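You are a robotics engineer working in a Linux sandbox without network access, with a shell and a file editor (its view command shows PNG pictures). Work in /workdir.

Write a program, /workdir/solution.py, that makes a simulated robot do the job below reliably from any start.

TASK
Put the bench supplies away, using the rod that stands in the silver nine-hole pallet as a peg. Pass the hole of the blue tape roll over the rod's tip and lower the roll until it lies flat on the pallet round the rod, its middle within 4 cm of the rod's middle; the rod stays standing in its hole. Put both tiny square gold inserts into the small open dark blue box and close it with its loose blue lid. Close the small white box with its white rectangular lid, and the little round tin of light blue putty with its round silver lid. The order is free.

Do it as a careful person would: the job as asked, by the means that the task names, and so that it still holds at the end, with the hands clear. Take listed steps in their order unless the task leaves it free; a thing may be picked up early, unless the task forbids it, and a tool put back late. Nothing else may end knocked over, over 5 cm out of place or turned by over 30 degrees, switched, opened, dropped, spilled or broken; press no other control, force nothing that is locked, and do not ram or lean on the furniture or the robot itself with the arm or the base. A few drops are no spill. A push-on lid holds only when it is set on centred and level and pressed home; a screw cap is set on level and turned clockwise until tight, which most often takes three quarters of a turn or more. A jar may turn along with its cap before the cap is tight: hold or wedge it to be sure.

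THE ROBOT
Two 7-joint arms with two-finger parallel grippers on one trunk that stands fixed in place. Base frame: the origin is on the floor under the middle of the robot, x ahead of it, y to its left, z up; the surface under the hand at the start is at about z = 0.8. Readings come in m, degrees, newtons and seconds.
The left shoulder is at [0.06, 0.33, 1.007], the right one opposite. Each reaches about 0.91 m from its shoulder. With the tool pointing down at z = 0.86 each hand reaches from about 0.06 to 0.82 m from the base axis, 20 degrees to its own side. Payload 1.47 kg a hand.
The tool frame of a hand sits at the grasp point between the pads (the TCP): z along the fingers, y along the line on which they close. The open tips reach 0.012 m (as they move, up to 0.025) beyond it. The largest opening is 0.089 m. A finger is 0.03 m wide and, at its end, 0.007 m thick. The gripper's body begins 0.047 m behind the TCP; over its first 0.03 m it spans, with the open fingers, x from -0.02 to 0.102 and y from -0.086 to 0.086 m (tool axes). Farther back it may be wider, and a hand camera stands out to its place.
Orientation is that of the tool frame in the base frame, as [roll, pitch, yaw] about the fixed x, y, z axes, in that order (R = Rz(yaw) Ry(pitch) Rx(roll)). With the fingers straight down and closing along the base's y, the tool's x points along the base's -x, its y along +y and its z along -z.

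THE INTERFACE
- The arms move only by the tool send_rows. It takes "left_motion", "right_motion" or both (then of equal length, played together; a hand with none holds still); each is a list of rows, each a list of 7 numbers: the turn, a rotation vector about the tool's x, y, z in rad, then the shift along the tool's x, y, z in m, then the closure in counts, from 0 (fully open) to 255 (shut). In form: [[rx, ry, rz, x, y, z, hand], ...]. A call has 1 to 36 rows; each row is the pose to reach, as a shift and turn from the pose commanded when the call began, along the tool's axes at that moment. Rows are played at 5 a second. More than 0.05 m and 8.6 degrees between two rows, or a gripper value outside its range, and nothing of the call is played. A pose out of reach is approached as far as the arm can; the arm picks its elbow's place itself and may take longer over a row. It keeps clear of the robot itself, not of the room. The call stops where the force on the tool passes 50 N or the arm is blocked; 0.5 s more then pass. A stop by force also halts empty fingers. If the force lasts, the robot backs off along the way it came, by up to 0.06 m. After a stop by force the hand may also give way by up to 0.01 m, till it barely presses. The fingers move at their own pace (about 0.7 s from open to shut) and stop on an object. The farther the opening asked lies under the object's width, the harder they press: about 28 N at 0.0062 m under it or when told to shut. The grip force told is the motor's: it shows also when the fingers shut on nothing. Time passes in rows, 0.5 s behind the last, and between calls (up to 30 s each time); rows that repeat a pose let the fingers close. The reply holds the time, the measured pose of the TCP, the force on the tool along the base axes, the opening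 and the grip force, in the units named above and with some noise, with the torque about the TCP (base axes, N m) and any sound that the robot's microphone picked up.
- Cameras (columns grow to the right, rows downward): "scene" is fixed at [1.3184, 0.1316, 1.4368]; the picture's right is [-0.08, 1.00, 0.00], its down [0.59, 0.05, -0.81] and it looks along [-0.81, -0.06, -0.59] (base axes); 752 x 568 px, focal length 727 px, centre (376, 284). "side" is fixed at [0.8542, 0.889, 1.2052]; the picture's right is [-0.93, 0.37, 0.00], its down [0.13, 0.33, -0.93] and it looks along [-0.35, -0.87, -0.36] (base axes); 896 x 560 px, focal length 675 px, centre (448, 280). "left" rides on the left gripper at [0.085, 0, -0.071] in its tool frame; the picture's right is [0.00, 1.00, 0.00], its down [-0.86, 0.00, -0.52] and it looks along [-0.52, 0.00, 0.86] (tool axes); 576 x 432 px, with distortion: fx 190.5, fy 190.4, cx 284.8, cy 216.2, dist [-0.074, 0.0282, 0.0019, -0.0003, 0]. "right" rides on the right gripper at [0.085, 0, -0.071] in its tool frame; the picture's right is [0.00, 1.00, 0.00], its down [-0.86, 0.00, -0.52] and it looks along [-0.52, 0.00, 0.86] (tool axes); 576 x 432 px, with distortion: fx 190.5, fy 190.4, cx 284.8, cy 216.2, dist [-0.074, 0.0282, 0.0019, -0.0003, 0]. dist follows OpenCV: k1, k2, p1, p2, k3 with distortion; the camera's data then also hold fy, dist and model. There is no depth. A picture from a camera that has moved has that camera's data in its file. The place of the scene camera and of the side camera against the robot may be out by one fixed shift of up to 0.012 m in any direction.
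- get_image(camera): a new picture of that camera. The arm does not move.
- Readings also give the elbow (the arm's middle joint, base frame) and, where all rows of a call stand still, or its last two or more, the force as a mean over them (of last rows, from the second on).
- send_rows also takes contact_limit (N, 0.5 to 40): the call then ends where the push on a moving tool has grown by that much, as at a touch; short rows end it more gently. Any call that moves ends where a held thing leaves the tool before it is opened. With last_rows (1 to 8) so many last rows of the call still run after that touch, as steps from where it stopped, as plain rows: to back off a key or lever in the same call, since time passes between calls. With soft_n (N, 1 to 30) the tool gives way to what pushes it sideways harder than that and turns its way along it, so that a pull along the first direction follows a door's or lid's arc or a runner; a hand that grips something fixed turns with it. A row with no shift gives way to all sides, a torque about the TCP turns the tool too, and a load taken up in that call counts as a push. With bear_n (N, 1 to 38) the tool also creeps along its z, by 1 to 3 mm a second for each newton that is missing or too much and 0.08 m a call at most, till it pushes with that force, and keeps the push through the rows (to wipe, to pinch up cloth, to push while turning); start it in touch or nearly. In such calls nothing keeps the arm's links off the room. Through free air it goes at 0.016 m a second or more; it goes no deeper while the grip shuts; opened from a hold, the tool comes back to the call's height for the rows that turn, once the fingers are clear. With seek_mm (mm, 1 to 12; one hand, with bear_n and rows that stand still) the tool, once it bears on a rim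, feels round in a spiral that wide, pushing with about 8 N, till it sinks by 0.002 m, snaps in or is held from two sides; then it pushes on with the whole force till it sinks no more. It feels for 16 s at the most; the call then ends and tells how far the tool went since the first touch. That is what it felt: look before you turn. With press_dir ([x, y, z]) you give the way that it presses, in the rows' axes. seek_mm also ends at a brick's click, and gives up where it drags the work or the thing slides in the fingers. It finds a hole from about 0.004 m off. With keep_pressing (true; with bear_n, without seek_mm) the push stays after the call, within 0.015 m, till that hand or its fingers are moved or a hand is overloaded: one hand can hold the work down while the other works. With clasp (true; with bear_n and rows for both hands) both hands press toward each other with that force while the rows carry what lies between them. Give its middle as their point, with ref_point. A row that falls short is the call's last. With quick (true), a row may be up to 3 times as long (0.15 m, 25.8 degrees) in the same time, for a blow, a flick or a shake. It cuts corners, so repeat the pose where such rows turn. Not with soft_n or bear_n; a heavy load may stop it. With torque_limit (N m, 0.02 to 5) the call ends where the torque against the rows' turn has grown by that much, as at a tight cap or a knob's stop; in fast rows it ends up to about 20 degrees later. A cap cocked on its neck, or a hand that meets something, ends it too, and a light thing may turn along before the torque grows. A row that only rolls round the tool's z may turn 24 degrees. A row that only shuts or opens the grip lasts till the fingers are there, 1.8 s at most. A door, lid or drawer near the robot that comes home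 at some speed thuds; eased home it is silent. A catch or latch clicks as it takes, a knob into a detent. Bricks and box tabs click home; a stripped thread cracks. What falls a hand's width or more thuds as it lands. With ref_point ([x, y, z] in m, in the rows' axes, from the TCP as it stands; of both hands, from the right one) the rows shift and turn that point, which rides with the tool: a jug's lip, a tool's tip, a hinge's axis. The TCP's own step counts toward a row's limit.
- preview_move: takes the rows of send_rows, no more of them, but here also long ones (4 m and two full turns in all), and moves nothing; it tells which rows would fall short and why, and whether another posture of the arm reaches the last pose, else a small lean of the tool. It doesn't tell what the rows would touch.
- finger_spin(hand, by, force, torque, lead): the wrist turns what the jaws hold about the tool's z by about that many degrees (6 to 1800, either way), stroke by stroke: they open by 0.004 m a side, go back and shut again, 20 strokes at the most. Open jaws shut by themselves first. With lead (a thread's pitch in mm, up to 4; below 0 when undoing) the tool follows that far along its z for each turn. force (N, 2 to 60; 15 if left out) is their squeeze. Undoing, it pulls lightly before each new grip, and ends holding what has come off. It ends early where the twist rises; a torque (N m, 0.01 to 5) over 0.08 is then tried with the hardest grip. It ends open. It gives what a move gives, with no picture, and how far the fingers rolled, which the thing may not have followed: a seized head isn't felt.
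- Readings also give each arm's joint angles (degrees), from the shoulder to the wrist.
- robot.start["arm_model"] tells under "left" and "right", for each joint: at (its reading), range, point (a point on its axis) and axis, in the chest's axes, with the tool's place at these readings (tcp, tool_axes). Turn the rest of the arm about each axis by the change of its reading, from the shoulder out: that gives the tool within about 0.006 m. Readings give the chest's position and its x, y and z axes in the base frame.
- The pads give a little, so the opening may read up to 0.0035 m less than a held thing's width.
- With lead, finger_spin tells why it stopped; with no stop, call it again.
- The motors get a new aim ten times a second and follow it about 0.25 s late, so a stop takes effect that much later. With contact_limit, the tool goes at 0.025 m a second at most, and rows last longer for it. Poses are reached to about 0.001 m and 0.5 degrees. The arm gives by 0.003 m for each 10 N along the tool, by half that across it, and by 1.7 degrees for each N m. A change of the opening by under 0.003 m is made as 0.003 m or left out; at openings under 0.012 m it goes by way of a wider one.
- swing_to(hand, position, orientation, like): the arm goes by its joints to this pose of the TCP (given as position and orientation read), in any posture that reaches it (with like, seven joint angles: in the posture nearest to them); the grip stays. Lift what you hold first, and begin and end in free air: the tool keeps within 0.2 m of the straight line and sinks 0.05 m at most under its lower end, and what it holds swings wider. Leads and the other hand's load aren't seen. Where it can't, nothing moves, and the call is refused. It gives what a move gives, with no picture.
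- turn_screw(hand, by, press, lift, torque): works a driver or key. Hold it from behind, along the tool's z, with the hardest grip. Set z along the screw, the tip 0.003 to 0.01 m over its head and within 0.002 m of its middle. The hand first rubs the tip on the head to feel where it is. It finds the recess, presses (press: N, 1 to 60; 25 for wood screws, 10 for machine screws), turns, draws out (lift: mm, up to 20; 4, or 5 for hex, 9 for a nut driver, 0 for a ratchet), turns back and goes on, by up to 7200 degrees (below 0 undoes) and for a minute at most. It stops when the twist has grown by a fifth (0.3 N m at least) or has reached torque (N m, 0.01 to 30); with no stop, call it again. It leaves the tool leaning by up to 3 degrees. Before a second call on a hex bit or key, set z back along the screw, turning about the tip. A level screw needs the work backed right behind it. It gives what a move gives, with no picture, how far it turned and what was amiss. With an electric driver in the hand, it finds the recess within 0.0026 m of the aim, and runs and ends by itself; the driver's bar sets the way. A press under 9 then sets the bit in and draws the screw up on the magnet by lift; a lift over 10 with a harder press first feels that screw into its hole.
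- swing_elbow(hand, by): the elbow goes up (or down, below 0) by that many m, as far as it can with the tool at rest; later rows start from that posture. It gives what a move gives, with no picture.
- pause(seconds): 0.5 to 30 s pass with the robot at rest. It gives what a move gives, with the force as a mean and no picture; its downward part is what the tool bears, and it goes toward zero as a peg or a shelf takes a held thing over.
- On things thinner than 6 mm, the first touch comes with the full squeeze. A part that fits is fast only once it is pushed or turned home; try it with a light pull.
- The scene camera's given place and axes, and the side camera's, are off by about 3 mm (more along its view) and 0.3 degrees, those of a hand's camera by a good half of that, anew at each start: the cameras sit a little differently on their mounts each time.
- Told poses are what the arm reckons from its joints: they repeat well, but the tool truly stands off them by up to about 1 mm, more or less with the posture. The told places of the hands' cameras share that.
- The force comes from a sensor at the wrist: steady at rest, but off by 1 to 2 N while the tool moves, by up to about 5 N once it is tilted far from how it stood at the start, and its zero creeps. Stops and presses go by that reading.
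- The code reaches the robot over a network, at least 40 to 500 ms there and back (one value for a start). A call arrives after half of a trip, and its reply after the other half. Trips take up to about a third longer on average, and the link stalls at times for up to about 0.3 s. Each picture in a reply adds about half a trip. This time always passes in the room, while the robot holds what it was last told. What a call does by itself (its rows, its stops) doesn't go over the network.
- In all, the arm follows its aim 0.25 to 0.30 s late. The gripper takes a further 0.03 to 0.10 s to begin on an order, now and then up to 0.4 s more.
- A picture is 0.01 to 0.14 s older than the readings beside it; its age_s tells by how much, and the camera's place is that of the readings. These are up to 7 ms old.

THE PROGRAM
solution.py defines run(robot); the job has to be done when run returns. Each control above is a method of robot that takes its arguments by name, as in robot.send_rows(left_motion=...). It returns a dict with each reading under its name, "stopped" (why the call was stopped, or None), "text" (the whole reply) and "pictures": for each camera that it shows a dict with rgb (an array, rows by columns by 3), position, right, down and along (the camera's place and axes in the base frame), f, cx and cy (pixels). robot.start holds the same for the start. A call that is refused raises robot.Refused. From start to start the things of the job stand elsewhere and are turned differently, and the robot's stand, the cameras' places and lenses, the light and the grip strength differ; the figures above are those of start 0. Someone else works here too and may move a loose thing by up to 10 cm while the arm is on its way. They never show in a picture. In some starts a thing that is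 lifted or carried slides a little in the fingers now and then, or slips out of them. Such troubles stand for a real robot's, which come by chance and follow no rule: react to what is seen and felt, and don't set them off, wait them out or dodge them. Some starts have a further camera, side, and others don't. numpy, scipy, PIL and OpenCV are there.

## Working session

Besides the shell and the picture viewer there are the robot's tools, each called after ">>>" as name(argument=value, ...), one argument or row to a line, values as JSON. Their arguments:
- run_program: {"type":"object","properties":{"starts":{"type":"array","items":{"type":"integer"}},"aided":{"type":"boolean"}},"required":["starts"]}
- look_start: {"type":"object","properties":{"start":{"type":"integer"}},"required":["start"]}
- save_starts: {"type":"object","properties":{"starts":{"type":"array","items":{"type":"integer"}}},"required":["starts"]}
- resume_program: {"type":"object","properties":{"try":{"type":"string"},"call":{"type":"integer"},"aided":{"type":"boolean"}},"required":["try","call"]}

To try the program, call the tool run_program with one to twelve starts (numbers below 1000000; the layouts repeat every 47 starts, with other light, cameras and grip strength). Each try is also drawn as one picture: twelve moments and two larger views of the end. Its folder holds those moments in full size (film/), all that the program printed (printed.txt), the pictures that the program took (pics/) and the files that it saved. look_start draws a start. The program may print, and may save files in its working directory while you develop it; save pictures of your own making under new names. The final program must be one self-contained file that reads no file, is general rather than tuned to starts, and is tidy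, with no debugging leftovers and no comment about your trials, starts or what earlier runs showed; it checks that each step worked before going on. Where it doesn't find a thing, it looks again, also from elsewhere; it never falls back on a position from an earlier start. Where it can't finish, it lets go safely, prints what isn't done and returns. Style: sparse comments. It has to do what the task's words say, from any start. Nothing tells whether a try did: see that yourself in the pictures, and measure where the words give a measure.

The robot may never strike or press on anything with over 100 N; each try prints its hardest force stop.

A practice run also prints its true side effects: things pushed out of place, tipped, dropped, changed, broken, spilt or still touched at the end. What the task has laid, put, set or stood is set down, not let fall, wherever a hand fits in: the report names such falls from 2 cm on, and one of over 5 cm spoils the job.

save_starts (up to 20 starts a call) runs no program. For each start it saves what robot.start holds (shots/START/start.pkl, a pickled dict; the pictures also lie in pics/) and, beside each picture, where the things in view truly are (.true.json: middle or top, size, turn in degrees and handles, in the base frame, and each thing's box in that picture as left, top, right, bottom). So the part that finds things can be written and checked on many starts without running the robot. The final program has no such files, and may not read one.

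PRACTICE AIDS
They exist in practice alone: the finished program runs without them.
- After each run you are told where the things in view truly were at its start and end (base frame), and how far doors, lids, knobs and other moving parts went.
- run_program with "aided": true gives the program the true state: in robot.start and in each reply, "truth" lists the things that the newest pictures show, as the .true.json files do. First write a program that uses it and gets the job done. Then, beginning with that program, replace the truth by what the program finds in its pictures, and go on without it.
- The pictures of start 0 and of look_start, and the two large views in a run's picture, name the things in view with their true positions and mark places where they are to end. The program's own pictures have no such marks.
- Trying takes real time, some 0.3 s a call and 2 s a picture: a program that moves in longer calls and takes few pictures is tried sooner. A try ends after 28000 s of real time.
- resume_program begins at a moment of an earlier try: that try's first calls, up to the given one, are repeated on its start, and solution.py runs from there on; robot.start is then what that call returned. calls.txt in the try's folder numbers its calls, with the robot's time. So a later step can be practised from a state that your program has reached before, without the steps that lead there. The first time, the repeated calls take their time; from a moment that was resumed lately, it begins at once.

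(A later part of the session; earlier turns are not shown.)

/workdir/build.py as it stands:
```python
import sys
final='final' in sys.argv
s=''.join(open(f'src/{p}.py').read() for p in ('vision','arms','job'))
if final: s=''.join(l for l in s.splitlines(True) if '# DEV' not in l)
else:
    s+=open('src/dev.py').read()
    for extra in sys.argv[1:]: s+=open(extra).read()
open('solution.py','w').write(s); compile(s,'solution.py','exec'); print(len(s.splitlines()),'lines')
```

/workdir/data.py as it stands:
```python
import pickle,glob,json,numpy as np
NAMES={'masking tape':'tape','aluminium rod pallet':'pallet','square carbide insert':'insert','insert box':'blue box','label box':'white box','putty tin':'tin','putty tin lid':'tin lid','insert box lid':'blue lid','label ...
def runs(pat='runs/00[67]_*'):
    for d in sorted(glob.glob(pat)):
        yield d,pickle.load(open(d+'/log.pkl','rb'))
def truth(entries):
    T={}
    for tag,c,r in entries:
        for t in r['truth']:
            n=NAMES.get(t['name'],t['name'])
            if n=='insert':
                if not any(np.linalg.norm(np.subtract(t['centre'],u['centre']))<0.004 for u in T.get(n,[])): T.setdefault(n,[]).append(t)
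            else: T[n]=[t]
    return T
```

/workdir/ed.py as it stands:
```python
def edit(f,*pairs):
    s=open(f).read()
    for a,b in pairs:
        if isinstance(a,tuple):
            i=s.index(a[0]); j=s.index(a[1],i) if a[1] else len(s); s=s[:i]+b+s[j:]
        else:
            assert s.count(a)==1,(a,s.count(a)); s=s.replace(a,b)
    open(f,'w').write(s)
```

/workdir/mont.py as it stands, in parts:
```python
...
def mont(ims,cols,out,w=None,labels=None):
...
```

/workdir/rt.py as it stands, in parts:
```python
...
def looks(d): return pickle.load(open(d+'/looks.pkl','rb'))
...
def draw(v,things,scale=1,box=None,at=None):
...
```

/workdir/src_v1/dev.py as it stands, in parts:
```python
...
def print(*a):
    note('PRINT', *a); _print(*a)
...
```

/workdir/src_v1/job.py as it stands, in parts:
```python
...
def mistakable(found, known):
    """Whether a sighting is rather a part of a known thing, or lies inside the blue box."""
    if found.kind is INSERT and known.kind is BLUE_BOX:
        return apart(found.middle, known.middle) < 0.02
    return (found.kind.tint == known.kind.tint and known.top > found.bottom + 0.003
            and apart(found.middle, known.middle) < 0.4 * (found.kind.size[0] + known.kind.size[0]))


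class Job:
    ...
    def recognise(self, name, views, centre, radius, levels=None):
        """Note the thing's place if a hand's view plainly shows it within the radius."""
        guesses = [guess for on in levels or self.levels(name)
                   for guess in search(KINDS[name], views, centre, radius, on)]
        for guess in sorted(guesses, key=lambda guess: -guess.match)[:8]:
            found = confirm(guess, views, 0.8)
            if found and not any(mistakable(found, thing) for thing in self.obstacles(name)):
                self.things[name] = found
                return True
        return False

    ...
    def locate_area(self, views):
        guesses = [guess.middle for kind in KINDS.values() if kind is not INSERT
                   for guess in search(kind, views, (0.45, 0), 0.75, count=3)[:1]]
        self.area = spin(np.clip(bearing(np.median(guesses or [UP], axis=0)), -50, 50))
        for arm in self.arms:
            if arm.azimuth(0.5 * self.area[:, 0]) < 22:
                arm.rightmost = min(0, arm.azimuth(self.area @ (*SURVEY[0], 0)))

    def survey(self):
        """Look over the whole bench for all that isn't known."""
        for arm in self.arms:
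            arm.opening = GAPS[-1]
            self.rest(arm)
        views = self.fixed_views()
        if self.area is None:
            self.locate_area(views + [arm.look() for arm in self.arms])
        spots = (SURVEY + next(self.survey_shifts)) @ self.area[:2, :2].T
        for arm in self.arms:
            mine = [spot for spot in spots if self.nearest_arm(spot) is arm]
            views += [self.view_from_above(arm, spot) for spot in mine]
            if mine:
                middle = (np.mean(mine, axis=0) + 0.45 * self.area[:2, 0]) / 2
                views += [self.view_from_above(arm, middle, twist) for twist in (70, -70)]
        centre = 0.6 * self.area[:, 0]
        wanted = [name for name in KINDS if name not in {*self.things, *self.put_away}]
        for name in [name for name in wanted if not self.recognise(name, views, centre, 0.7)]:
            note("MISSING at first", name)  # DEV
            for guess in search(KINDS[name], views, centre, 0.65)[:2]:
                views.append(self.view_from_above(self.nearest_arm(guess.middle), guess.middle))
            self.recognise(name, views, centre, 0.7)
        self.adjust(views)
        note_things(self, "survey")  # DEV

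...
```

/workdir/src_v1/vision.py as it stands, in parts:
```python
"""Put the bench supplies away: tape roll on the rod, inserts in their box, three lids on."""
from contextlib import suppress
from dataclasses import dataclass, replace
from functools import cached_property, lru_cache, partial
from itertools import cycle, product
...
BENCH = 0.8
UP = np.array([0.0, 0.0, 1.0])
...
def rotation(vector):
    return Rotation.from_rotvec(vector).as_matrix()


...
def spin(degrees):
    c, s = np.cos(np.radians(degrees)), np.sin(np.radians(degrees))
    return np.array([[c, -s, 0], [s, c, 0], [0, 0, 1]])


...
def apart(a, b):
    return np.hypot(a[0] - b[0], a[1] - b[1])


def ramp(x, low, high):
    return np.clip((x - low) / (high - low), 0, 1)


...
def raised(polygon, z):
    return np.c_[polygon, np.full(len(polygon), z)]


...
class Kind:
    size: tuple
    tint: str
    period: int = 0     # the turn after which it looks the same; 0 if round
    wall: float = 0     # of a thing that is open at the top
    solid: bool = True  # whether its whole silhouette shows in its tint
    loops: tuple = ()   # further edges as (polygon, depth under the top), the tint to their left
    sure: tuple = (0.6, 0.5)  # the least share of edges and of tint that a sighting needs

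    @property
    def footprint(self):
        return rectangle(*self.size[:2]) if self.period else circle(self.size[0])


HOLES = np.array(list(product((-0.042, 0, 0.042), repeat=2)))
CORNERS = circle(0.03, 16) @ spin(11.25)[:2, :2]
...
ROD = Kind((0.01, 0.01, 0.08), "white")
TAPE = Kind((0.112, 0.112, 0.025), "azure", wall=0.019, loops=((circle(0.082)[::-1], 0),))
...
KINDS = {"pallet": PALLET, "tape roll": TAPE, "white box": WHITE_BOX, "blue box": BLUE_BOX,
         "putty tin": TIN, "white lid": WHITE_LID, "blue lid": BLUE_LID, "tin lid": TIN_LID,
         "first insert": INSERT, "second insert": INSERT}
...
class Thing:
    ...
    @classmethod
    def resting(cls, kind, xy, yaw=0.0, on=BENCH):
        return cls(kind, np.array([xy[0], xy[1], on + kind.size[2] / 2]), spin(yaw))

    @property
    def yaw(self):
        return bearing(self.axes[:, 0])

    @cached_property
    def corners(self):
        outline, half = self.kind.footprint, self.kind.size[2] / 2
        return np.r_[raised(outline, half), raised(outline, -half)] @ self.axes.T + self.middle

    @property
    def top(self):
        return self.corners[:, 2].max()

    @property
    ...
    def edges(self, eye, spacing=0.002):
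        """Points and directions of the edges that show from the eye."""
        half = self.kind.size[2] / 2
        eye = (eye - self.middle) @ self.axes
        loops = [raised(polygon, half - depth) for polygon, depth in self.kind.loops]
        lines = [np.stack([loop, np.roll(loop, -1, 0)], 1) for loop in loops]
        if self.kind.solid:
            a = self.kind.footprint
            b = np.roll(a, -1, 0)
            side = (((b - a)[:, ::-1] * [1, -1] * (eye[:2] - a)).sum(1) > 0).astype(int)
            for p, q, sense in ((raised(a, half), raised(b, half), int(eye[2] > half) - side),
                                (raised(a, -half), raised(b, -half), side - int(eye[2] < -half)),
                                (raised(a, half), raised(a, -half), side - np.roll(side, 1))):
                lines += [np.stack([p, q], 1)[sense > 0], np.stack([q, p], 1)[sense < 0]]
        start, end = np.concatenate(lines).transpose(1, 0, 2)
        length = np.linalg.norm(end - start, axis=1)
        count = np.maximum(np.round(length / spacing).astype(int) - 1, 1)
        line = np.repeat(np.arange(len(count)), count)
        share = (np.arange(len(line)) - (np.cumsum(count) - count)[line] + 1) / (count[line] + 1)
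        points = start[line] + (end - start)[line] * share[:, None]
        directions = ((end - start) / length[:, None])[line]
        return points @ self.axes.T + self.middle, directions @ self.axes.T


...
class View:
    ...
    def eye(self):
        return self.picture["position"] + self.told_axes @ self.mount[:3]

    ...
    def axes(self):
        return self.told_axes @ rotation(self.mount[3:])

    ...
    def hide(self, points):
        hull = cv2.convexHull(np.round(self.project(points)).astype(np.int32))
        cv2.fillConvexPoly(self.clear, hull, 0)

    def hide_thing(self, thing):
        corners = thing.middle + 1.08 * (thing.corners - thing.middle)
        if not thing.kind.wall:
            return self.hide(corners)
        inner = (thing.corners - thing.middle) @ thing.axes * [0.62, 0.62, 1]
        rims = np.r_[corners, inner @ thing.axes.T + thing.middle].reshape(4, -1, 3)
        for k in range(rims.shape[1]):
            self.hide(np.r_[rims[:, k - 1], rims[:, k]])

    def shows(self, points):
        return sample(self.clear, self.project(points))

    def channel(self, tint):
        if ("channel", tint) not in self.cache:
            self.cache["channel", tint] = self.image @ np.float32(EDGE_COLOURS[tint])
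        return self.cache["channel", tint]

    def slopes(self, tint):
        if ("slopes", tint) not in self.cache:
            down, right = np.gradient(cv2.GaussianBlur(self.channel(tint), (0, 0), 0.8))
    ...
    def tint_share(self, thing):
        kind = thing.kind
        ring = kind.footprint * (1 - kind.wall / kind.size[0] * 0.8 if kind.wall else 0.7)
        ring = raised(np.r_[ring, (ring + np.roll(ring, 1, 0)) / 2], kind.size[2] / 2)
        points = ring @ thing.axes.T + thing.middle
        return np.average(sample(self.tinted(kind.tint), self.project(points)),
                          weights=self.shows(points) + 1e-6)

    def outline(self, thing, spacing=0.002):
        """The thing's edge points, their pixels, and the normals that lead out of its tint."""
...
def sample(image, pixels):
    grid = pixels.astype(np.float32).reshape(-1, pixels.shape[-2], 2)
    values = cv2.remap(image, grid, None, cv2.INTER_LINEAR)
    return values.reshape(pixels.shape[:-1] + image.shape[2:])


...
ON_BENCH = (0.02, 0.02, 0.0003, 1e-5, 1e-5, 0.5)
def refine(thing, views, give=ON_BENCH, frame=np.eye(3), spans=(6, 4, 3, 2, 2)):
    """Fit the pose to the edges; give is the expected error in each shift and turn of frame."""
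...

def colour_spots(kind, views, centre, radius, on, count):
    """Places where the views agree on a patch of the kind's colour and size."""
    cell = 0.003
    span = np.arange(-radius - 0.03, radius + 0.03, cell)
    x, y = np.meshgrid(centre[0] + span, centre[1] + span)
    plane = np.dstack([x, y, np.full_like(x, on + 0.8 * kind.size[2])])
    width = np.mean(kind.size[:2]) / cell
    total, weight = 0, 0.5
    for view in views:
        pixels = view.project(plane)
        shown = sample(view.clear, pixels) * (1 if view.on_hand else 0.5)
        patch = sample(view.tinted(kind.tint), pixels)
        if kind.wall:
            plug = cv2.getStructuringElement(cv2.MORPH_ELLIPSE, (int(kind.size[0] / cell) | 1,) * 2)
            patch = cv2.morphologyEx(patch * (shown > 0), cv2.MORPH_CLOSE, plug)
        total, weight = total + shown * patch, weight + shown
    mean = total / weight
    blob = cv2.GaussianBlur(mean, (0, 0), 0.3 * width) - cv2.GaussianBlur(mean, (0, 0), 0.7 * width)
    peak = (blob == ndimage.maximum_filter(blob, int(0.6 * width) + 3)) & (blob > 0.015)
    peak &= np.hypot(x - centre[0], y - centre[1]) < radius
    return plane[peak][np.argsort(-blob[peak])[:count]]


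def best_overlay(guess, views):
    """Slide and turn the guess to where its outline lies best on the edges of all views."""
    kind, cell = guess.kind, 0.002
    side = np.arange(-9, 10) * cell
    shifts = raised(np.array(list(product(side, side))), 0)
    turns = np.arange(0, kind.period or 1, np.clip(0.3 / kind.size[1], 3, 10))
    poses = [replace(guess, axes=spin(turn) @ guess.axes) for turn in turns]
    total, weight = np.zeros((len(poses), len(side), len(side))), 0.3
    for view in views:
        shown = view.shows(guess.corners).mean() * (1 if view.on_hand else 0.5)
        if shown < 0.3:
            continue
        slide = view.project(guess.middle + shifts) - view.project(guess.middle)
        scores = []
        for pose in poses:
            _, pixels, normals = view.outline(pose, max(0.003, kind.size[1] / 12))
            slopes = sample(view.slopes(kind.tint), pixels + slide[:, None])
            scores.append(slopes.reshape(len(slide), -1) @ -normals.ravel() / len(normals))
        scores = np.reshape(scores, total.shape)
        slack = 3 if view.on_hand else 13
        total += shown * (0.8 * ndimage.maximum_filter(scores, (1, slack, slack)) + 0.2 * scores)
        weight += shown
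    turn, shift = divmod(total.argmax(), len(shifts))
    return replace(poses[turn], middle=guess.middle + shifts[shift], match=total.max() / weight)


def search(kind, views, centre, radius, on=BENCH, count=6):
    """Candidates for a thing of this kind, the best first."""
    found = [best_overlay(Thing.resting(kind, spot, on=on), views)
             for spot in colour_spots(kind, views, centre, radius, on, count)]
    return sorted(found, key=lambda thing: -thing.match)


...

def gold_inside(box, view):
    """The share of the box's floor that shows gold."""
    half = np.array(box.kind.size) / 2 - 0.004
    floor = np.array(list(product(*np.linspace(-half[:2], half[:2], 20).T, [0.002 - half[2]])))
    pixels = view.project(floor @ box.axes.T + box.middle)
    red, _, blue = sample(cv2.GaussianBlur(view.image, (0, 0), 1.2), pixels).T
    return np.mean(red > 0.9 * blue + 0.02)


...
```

```bash
cd /workdir && cat > /tmp/e1.py <<'E'
from ed import edit
edit('src/vision.py',
('from contextlib import suppress\n','from contextlib import suppress\nfrom copy import copy\n'),
('''    @cached_property
    def corners(self):''','''    @property
    def tilt(self):
        return np.degrees(np.arccos(np.clip(self.axes[2, 2], -1, 1)))

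    @cached_property
    def corners(self):'''),
('''        if self.kind.solid:
            a = self''','''        if self.tilt > 60:
            lines = []
        if self.kind.solid or not lines:
            a = self'''),
(('    def hide_thing(self, thing):','    def shows(self'),'''    def hide_thing(self, thing):
        corners = thing.middle + 1.08 * (thing.corners - thing.middle)
        if thing.kind is not TAPE:
            return self.hide(corners)
        inner = (thing.corners - thing.middle) @ thing.axes * [0.62, 0.62, 1]
        rims = np.r_[corners, inner @ thing.axes.T + thing.middle].reshape(4, -1, 3)
        for k in range(rims.shape[1]):
            self.hide(np.r_[rims[:, k - 1], rims[:, k]])

    def without(self, things, over):
        """The same view, less the things that stand higher than a level."""
        view = copy(self)
        view.clear = self.clear.copy()
        for thing in things:
            if thing.top > over + 0.003:
                view.hide_thing(thing)
        return view

'''),
('''    turns = np.arange(0, kind.period or 1, np.clip(0.3 / kind.size[1], 3, 10))
''','''    period = 360 if guess.tilt else kind.period or 1
    turns = np.arange(0, period, np.clip(0.3 / kind.size[1], 8 if guess.tilt else 3, 10))
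'''),
('''def gold_inside(box, view):''','''def tilted(thing):
    """Ways in which the thing may lean or stand on edge at its place."""
    for tilt, axis in product((14, 28, 42, 57, 73, 90), np.eye(3)[:1 + thing.kind.period // 180]):
        turned = replace(thing, axes=rotation(np.radians(tilt) * axis))
        yield replace(turned, middle=turned.middle + (thing.bottom - turned.bottom) * UP)


def fit_all_round(guess, views):
    """The guess fitted in all the views at once; its match is zero unless they show it plainly."""
    fitted = refine(guess, views, (0.01, 0.01, 0.004, 0.1, 0.1, 0.3) if guess.tilt else ON_BENCH)
    shown = np.array([sample(view.clear, view.outline(fitted)[1]).mean() for view in views])
    tint = shown @ [view.tint_share(fitted) for view in views] / (shown.sum() + 1e-6)
    plain = ramp(shown.sum(), 0.2, 1.2) * (tint >= 0.6 * guess.kind.sure[1])
    return replace(fitted, match=fitted.match * plain)


def gold_inside(box, view):'''))
E
python3 /tmp/e1.py 2>&1 || (cd /workdir; PYTHONPATH=. python3 /tmp/e1.py); python3 build.py
cat > ft.py <<'E'
from rt import *
import re,time
N={'masking tape':'tape roll','aluminium rod pallet':'pallet','insert box':'blue box','label box':'white box','putty tin':'putty tin','putty tin lid':'tin lid','insert box lid':'blue lid','label box lid':'white lid','square carbide insert':'first insert'}
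def cases(pat):
    for d in sorted(glob.glob('runs/'+pat)):
        L=looks(d); mounts={}; arm=None
        for l in open(d+'/notes.txt'):
            m=re.search(r'grasp .* (left|right) ',l)
            if m: arm=m[1]
            m=re.search(r'mount \[(.*)\]',l)
            if m: mounts[arm]=np.array(list(map(float,m[1].split())))
            m=re.match(r' *(\d+) .*INJECT truth (.*) \[(.*)\] tilt (\S+)',l)
            if m:
                n=int(m[1]); c=np.array(list(map(float,m[3].split())))
                X=[x for x in L if x[0]<=n][-(3 if '014' in d else 4):]
                T={}
                for x in X:
                    for t in x[2].get('truth',[]):
                        if t['name'] in N and np.linalg.norm(t['centre']-c)>0.001: T[t['name'],tuple(np.round(t['centre'],2))]=t
                others=[Thing(KINDS[N[t['name']]],np.array(t['centre']),spin(t['yaw'])) for t in T.values()]
                yield d,n,m[2],c,float(m[4]),[view(d,*x,mount=mounts.get(x[1])) for x in X],others
if __name__=='__main__':
  for d,n,name,c,tilt,views,others in cases(sys.argv[1]):
    t0=time.time()
    kind=KINDS[name]; place=views[0].eye; fits=[]
    levels=sorted({BENCH,BENCH+0.022}|{round(t.top,3) for t in others if apart(t.middle,place)<0.15})
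    for on in levels:
        vs=[v.without(others,on) for v in views]
        for g in search(kind,vs,place,0.25,on,3):
            fits.append(fit_all_round(g,vs))
            if on==BENCH:
                G=sorted((best_overlay(t,vs) for t in tilted(g)),key=lambda t:-t.match)[:3]
                fits+=[fit_all_round(t,vs) for t in G]
    fits=[f for f in fits if not any(mistakable(f,o) for o in others)]
    tt=min(tilt,180-tilt)
    good=lambda f: np.linalg.norm(f.middle-c)<0.004 and abs(min(f.tilt,180-f.tilt)-tt)<8 and (tt>3 or f.tilt<0.1)
    s=lambda F: '%.2f d%.0f z%.0f t%.0f'%(F.match,1000*apart(F.middle,c),1000*(F.middle[2]-c[2]),F.tilt) if F else '-'
    b=lambda F: max(F,key=lambda f:f.match,default=None)
    print(d[-2:],n,name[-6:],'%.3f'%c[2],int(tilt),'| ok',s(b(filter(good,fits))),'| flat',s(b(f for f in fits if not good(f) and f.tilt<0.1)),'| tilt',s(b(f for f in fits if not good(f) and f.tilt>0.1)),'%.0fs'%(time.time()-t0))
E
python3 ft.py '014_*'
```

```text
1443 lines
12 62 te lid 0.806 0 | ok 0.98 d1 z0 t0 | flat 0.56 d2 z11 t0 | tilt 0.98 d1 z0 t2 4s
12 84 te lid 0.806 0 | ok 1.00 d0 z0 t0 | flat 0.75 d2 z11 t0 | tilt 1.00 d0 z-0 t4 5s
12 129 in lid 0.803 0 | ok 0.76 d1 z0 t0 | flat 0.22 d6 z22 t0 | tilt 0.77 d1 z1 t8 3s
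12 151 in lid 0.803 0 | ok 0.73 d1 z0 t0 | flat 0.40 d4 z12 t0 | tilt 0.72 d1 z-1 t3 3s
12 196 insert 0.802 0 | ok 1.00 d1 z0 t0 | flat 0.37 d99 z22 t0 | tilt 1.00 d1 z-0 t9 1s
12 218 insert 0.802 0 | ok 1.00 d1 z0 t0 | flat 0.80 d157 z22 t0 | tilt 1.00 d1 z0 t16 1s
12 237 insert 0.802 0 | ok 1.00 d1 z-0 t0 | flat 0.45 d156 z22 t0 | tilt 1.00 d0 z-1 t8 1s
12 281 insert 0.806 90 | ok 0.97 d1 z3 t92 | flat 0.47 d1 z2 t0 | tilt 0.89 d1 z4 t77 1s
12 293 insert 0.804 180 | ok - | flat 0.38 d170 z20 t0 | tilt - 0s
12 316 ue lid 0.806 0 | ok 0.94 d1 z0 t0 | flat 0.89 d2 z5 t0 | tilt 0.99 d1 z3 t8 3s
12 338 ue lid 0.806 0 | ok 0.94 d1 z-0 t0 | flat 0.87 d2 z5 t0 | tilt 0.99 d1 z3 t9 3s
12 383 e roll 0.812 0 | ok 0.99 d1 z2 t0 | flat 0.25 d3 z13 t0 | tilt 0.99 d1 z2 t1 2s
12 405 e roll 0.812 0 | ok 0.98 d0 z1 t0 | flat 0.22 d1 z22 t0 | tilt 0.97 d1 z1 t1 2s
16 62 te lid 0.806 0 | ok 0.99 d0 z-0 t0 | flat 0.48 d2 z12 t0 | tilt 0.99 d0 z-1 t1 6s
16 84 te lid 0.806 0 | ok 0.97 d1 z3 t0 | flat 0.37 d3 z22 t0 | tilt 1.00 d0 z1 t6 7s
16 137 in lid 0.803 0 | ok 0.86 d0 z0 t0 | flat 0.43 d3 z12 t0 | tilt 0.86 d0 z0 t2 3s
16 159 in lid 0.803 180 | ok 0.66 d0 z1 t0 | flat 0.41 d2 z12 t0 | tilt 0.67 d0 z2 t1 4s
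16 221 insert 0.802 0 | ok 1.00 d1 z0 t0 | flat 0.86 d127 z4 t0 | tilt 1.00 d1 z-1 t7 1s
16 243 insert 0.802 0 | ok 1.00 d0 z0 t0 | flat 0.89 d1 z4 t0 | tilt 1.00 d1 z-0 t6 1s
16 287 insert 0.804 180 | ok - | flat 0.81 d68 z2 t0 | tilt - 1s
16 309 insert 0.802 180 | ok 1.00 d1 z0 t0 | flat 0.58 d69 z1 t0 | tilt 1.00 d1 z-1 t10 1s
16 353 ue lid 0.806 0 | ok 0.91 d0 z1 t0 | flat 0.90 d0 z5 t0 | tilt 1.00 d0 z3 t14 3s
16 375 ue lid 0.806 180 | ok 0.92 d0 z0 t0 | flat 0.88 d0 z6 t0 | tilt 1.00 d0 z6 t11 3s
16 447 ue lid 0.806 180 | ok 0.95 d0 z1 t0 | flat 0.93 d0 z5 t0 | tilt 0.99 d0 z3 t9 3s
16 518 ue lid 0.806 180 | ok 0.95 d0 z1 t0 | flat 0.95 d0 z5 t0 | tilt 0.98 d0 z4 t9 3s
16 543 e roll 0.812 180 | ok 0.97 d1 z1 t0 | flat 0.24 d21 z22 t0 | tilt 0.98 d1 z1 t1 2s
16 565 e roll 0.853 119 | ok - | flat 0.00 d31 z-40 t0 | tilt 0.17 d5 z1 t65 2s
19 62 te lid 0.806 0 | ok 1.00 d1 z0 t0 | flat 0.34 d185 z44 t0 | tilt 1.00 d1 z1 t1 5s
19 84 te lid 0.826 53 | ok 1.00 d0 z-0 t53 | flat 0.54 d7 z-20 t0 | tilt 0.44 d176 z-9 t61 6s
19 96 te lid 0.826 53 | ok 0.99 d0 z0 t53 | flat 0.51 d7 z-20 t0 | tilt 0.52 d228 z-9 t47 5s
19 120 in lid 0.803 0 | ok 0.87 d1 z0 t0 | flat 0.44 d2 z12 t0 | tilt 0.87 d1 z1 t1 3s
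19 143 in lid 0.803 0 | ok 0.88 d1 z-0 t0 | flat 0.47 d1 z12 t0 | tilt 0.88 d1 z-0 t1 3s
19 187 insert 0.804 0 | ok - | flat 0.80 d66 z2 t0 | tilt - 1s
19 209 insert 0.802 0 | ok 1.00 d1 z0 t0 | flat 0.67 d0 z6 t0 | tilt 1.00 d1 z-0 t9 1s
19 231 insert 0.802 0 | ok 1.00 d0 z0 t0 | flat 0.58 d0 z6 t0 | tilt 1.00 d1 z-1 t9 1s
19 253 insert 0.802 0 | ok 1.00 d1 z0 t0 | flat 0.69 d1 z6 t0 | tilt 1.00 d1 z-0 t5 1s
19 275 insert 0.802 0 | ok 1.00 d1 z0 t0 | flat 0.72 d1 z6 t0 | tilt 1.00 d1 z0 t8 1s
19 297 insert 0.802 0 | ok 1.00 d1 z0 t0 | flat 0.67 d1 z6 t0 | tilt 1.00 d1 z-0 t8 1s
19 322 insert 0.802 0 | ok 1.00 d1 z0 t0 | flat 0.64 d1 z6 t0 | tilt 1.00 d0 z-1 t5 1s
19 348 insert 0.802 0 | ok 1.00 d0 z0 t0 | flat 0.66 d1 z6 t0 | tilt 1.00 d1 z-1 t8 1s
19 370 ue lid 0.806 0 | ok 1.00 d1 z3 t0 | flat 0.95 d1 z5 t0 | tilt 0.98 d1 z1 t8 2s
19 392 ue lid 0.806 0 | ok 1.00 d0 z3 t0 | flat 0.98 d0 z5 t0 | tilt 1.00 d0 z2 t10 2s
19 435 e roll 0.812 0 | ok 0.98 d0 z1 t0 | flat 0.20 d2 z19 t0 | tilt 0.99 d0 z1 t1 2s
19 457 e roll 0.877 1 | ok 0.98 d0 z1 t0 | flat 0.10 d22 z-64 t0 | tilt 0.48 d1 z-1 t11 3s
22 62 te lid 0.806 0 | ok 1.00 d0 z1 t0 | flat 0.74 d2 z11 t0 | tilt 1.00 d0 z2 t2 7s
22 79 te lid 0.806 0 | ok 0.97 d0 z3 t0 | flat 0.74 d0 z11 t0 | tilt 0.97 d0 z3 t10 7s
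22 96 te lid 0.806 0 | ok 0.97 d0 z3 t0 | flat 0.85 d0 z11 t0 | tilt 0.95 d0 z4 t14 7s
22 113 te lid 0.806 0 | ok 0.97 d0 z3 t0 | flat 0.80 d0 z11 t0 | tilt 0.96 d0 z4 t11 7s
22 138 in lid 0.803 0 | ok 0.80 d1 z1 t0 | flat 0.41 d2 z12 t0 | tilt 0.80 d0 z1 t6 3s
22 163 in lid 0.803 0 | ok 0.72 d1 z1 t0 | flat 0.38 d2 z12 t0 | tilt 0.74 d0 z2 t10 4s
22 208 insert 0.802 0 | ok 1.00 d1 z0 t0 | flat 0.40 d217 z44 t0 | tilt 1.00 d1 z0 t8 1s
22 230 insert 0.802 0 | ok 1.00 d0 z0 t0 | flat 1.00 d205 z4 t0 | tilt 1.00 d0 z1 t6 1s
22 274 insert 0.802 0 | ok 1.00 d1 z0 t0 | flat 0.76 d1 z6 t0 | tilt 1.00 d1 z1 t9 1s
22 296 insert 0.802 180 | ok 1.00 d1 z0 t0 | flat 0.76 d1 z6 t0 | tilt 1.00 d1 z1 t11 1s
22 341 ue lid 0.806 0 | ok 0.93 d0 z1 t0 | flat 0.96 d1 z5 t0 | tilt 1.00 d1 z4 t9 3s
22 363 ue lid 0.806 0 | ok 0.99 d0 z2 t0 | flat 1.00 d1 z5 t0 | tilt 1.00 d1 z3 t4 3s
22 408 e roll 0.812 0 | ok 0.97 d1 z2 t0 | flat 0.43 d1 z9 t0 | tilt 0.97 d0 z2 t1 2s
22 430 e roll 0.812 0 | ok 0.98 d1 z2 t0 | flat 0.45 d1 z8 t0 | tilt 0.99 d1 z2 t1 2s
```

```bash
cd /workdir && cat > /tmp/t.py <<'E'
from ft import *
ims=[]
for d,n,name,c,tilt,views,others in cases('014_start16'):
    if n!=565: continue
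    kind=KINDS[name]; vs=[v.without(others,BENCH) for v in views]
    for g in search(kind,vs,views[0].eye,0.25,BENCH,3):
        G=sorted((best_overlay(t,views) for t in tilted(g)),key=lambda t:-t.match)[:3]
        F=[fit_all_round(t,views) for t in G]
        print(g.middle*1000-c*1000,[(round(f.match,2),round(f.tilt),(f.middle-c)*1000) for f in F])
        if not ims: ims=[draw(v,[F[0]],2,200) for v in views]; print([v.tint_share(F[0]) for v in views])
mont(ims,3,'v/a.png')
E
PYTHONPATH=. python3 /tmp/t.py
```

```text
Traceback (most recent call last):
  File "/tmp/t.py", line 1, in <module>
    from ft import *
  File "/workdir/ft.py", line 1, in <module>
    from rt import *
  File "/workdir/rt.py", line 2, in <module>
    exec(open('solution.py').read().split('# ---- development only')[0])
    ~~~~^^^^^^^^^^^^^^^^^^^^^^^^^^^^^^^^^^^^^^^^^^^^^^^^^^^^^^^^^^^^^^^^
  File "<string>", line 8, in <module>
ModuleNotFoundError: No module named 'cv2'
```

View /workdir/v/a.png

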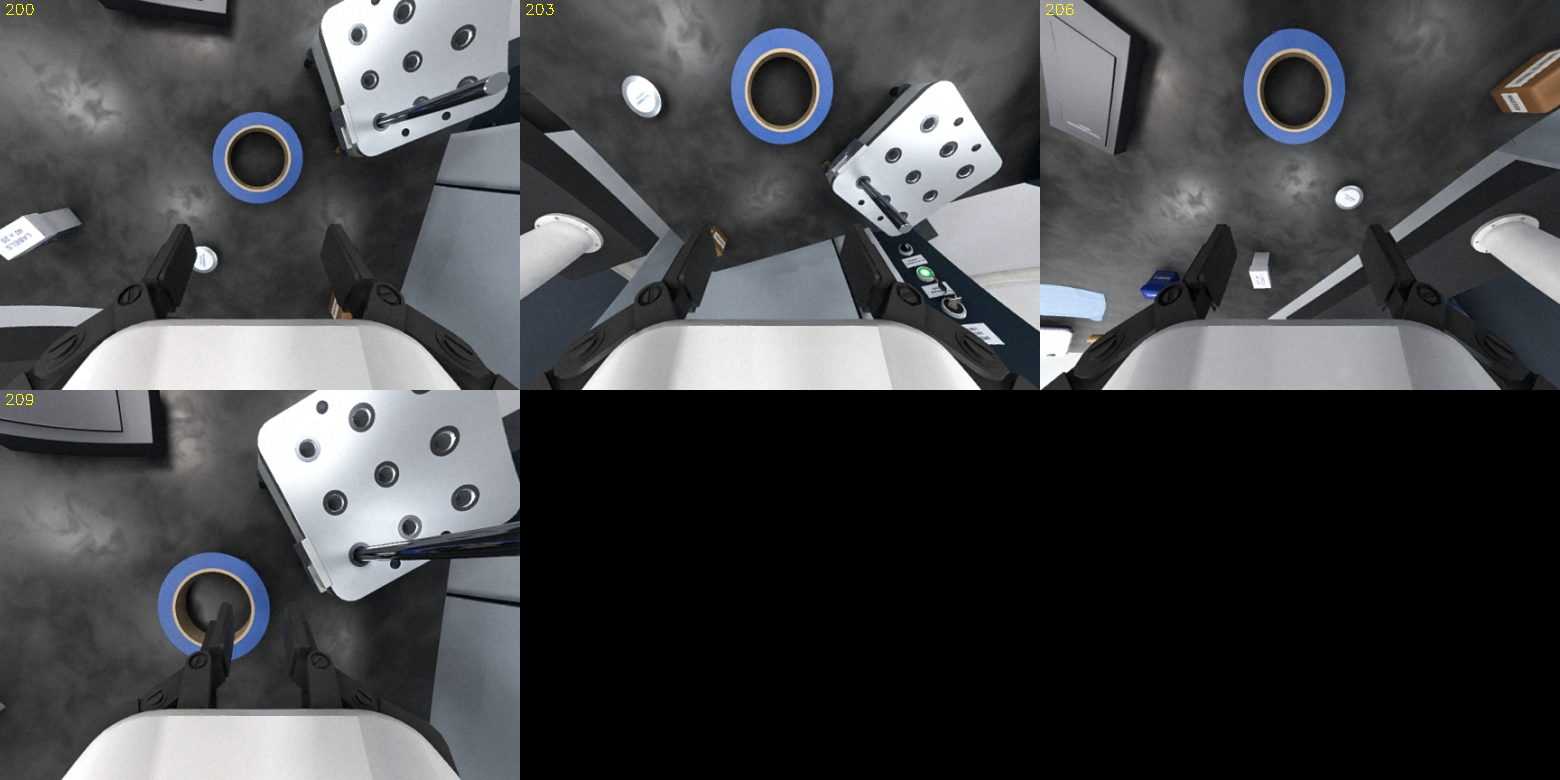

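```bash
cd /workdir && python3 - < /tmp/t.py
```

```text
[ 24.5  11.1 -40.5] [(np.float64(0.24), 98, array([3.7, 0.5, 1.3])), (np.float64(0.23), 80, array([3.9, 1. , 2.3])), (np.float64(0.2), 55, array([ 5. ,  0.1, -1.1]))]
[np.float32(0.44663328), np.float32(0.5110496), np.float32(0.5354977)]
```

View /workdir/v/a.png

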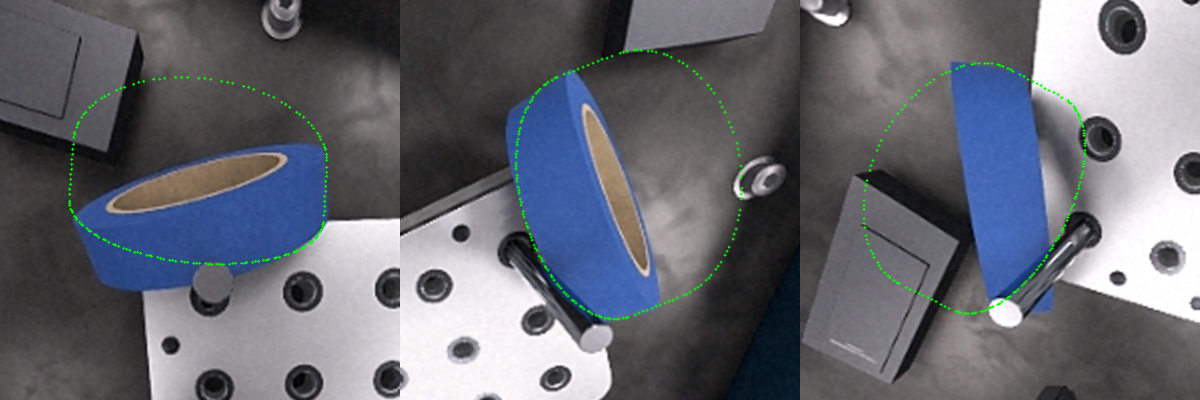

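```bash
cd /workdir && python3 - <<'E'
from ed import edit
edit('src/vision.py',
('''def colour_spots(kind, views, centre, radius, on, count):
    """Places where the views agree on a patch of the kind's colour and size."""
    cell = 0.003
''','''def colour_spots(guess, views, radius, count):
    """Places around the guess where the views agree on a patch of its colour and size."""
    kind, centre, cell = guess.kind, guess.middle, 0.003
'''),
('np.full_like(x, on + 0.8 * kind.size[2])','np.full_like(x, centre[2] + 0.3 * kind.size[2])'),
('''    return plane[peak][np.argsort(-blob[peak])[:count]]
''','''    return raised(plane[peak][np.argsort(-blob[peak])[:count], :2], centre[2])
'''),
(('def search(kind,','    return sorted(found'),'''def search(guess, views, radius, count=6):
    """Candidates around the guess that lie as high and as level as it does, the best first."""
    found = [best_overlay(replace(guess, middle=spot), views)
             for spot in colour_spots(guess, views, radius, count)]
'''),
(('def tilted(thing):','def gold_inside'),'''def fit_all_round(guess, views):
    """The guess fitted in all the views at once; its match is low unless they show it plainly."""
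    give = (0.01, 0.01, 0.004, 0.1, 0.1, 0.3) if guess.tilt else (0.02, 0.02, 1e-5, 1e-5, 1e-5, 0.5)
    fitted = refine(guess, views, give)
    shown = np.array([sample(view.clear, view.outline(fitted)[1]).mean() for view in views])
    tint = shown @ [view.tint_share(fitted) for view in views] / (shown.sum() + 1e-6)
    plain = ramp(shown.sum(), 0.2, 1.2) * (tint >= 0.6 * guess.kind.sure[1])
    return replace(fitted, match=fitted.match * plain)


def fallen_fits(kind, views, place, others):
    """Merit and pose of the ways in which a thing may have come to rest around the place."""
    flat = Thing.resting(kind, place)
    ways = [(0, flat, 0.25, 3), (-0.1, Thing.resting(kind, place, on=BENCH + 0.022), 0.25, 2)]
    ways += [(0.1, Thing.resting(kind, other.middle, on=other.top), 0.6 * other.kind.size[1], 1)
             for other in others if apart(other.middle, place) < 0.25 and other.kind is not ROD]
    for tilt, axis in product((18, 32, 46, 59, 74, 90), np.eye(3)[:1 + kind.period // 180]):
        turned = replace(flat, axes=rotation(np.radians(tilt) * axis))
        ways.append((-0.15, replace(turned, middle=turned.middle + (BENCH - turned.bottom) * UP),
                     0.2, 2))
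    for bonus, way, radius, count in ways:
        shown = [view.without(others, way.top - kind.size[2]) for view in views]
        for guess in search(way, shown, radius, count):
            fitted = fit_all_round(guess, shown)
            yield fitted.match + bonus, fitted


'''))
edit('src/job.py',
('search(KINDS[name], views, centre, radius, on)]','search(Thing.resting(KINDS[name], centre, on=on), views, radius)]'),
('search(kind, views, (0.45, 0), 0.75, count=3)','search(Thing.resting(kind, (0.45, 0)), views, 0.75, 3)'),
('search(KINDS[name], views, centre, 0.65)','search(Thing.resting(KINDS[name], centre), views, 0.65)'))
edit('ft.py',(("    levels=sorted(","    tt=min("),'''    fits=[replace(f,match=m) for m,f in fallen_fits(kind,views,place,others) if not any(mistakable(f,o) for o in others)]
'''),("    print(d[-2:],n,","    g=b(filter(good,fits)); w=b(f for f in fits if not good(f))\n    if g is None or (w and w.match>g.match-0.08) or tt>3: print(d[-2:],n,"))
E
python3 build.py; python3 ft.py '014_*'
```

```text
1454 lines
12 281 insert 0.806 90 | ok 0.82 d1 z3 t88 | flat 0.58 d158 z43 t0 | tilt 0.74 d1 z4 t78 1s
12 293 insert 0.804 180 | ok - | flat 0.38 d170 z23 t0 | tilt 0.61 d184 z8 t98 1s
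16 84 te lid 0.806 0 | ok 0.92 d0 z0 t0 | flat 0.40 d72 z44 t0 | tilt 0.85 d0 z1 t4 5s
16 243 insert 0.802 0 | ok 1.00 d0 z0 t0 | flat 0.93 d123 z5 t0 | tilt 0.85 d1 z-0 t8 1s
16 287 insert 0.804 180 | ok - | flat 0.88 d68 z3 t0 | tilt - 1s
16 353 ue lid 0.806 0 | ok 0.87 d0 z0 t0 | flat 0.42 d54 z46 t0 | tilt 0.85 d1 z3 t15 2s
16 375 ue lid 0.806 180 | ok 0.92 d0 z0 t0 | flat 0.45 d66 z46 t0 | tilt 0.84 d0 z6 t11 2s
16 447 ue lid 0.806 180 | ok 0.91 d0 z0 t0 | flat 0.53 d1 z22 t0 | tilt 0.85 d0 z3 t1 3s
16 518 ue lid 0.806 180 | ok 0.90 d0 z0 t0 | flat 0.56 d70 z46 t0 | tilt 0.85 d0 z3 t11 3s
16 565 e roll 0.853 119 | ok 0.76 d1 z1 t61 | flat 0.00 d31 z-40 t0 | tilt 0.20 d1 z-1 t69 2s
19 84 te lid 0.826 53 | ok 0.85 d0 z-0 t52 | flat 0.54 d7 z-20 t0 | tilt 0.46 d7 z-15 t30 5s
19 96 te lid 0.826 53 | ok 0.84 d0 z0 t53 | flat 0.51 d7 z-20 t0 | tilt 0.50 d16 z-3 t90 5s
19 187 insert 0.804 0 | ok - | flat 0.80 d65 z3 t0 | tilt - 1s
22 208 insert 0.802 0 | ok 1.00 d1 z0 t0 | flat 1.09 d250 z5 t0 | tilt 0.85 d1 z0 t11 1s
22 230 insert 0.802 0 | ok 1.00 d0 z0 t0 | flat 1.05 d205 z5 t0 | tilt 0.85 d1 z1 t13 1s
22 341 ue lid 0.806 0 | ok 0.91 d0 z0 t0 | flat 0.41 d119 z46 t0 | tilt 0.85 d1 z4 t9 4s
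```

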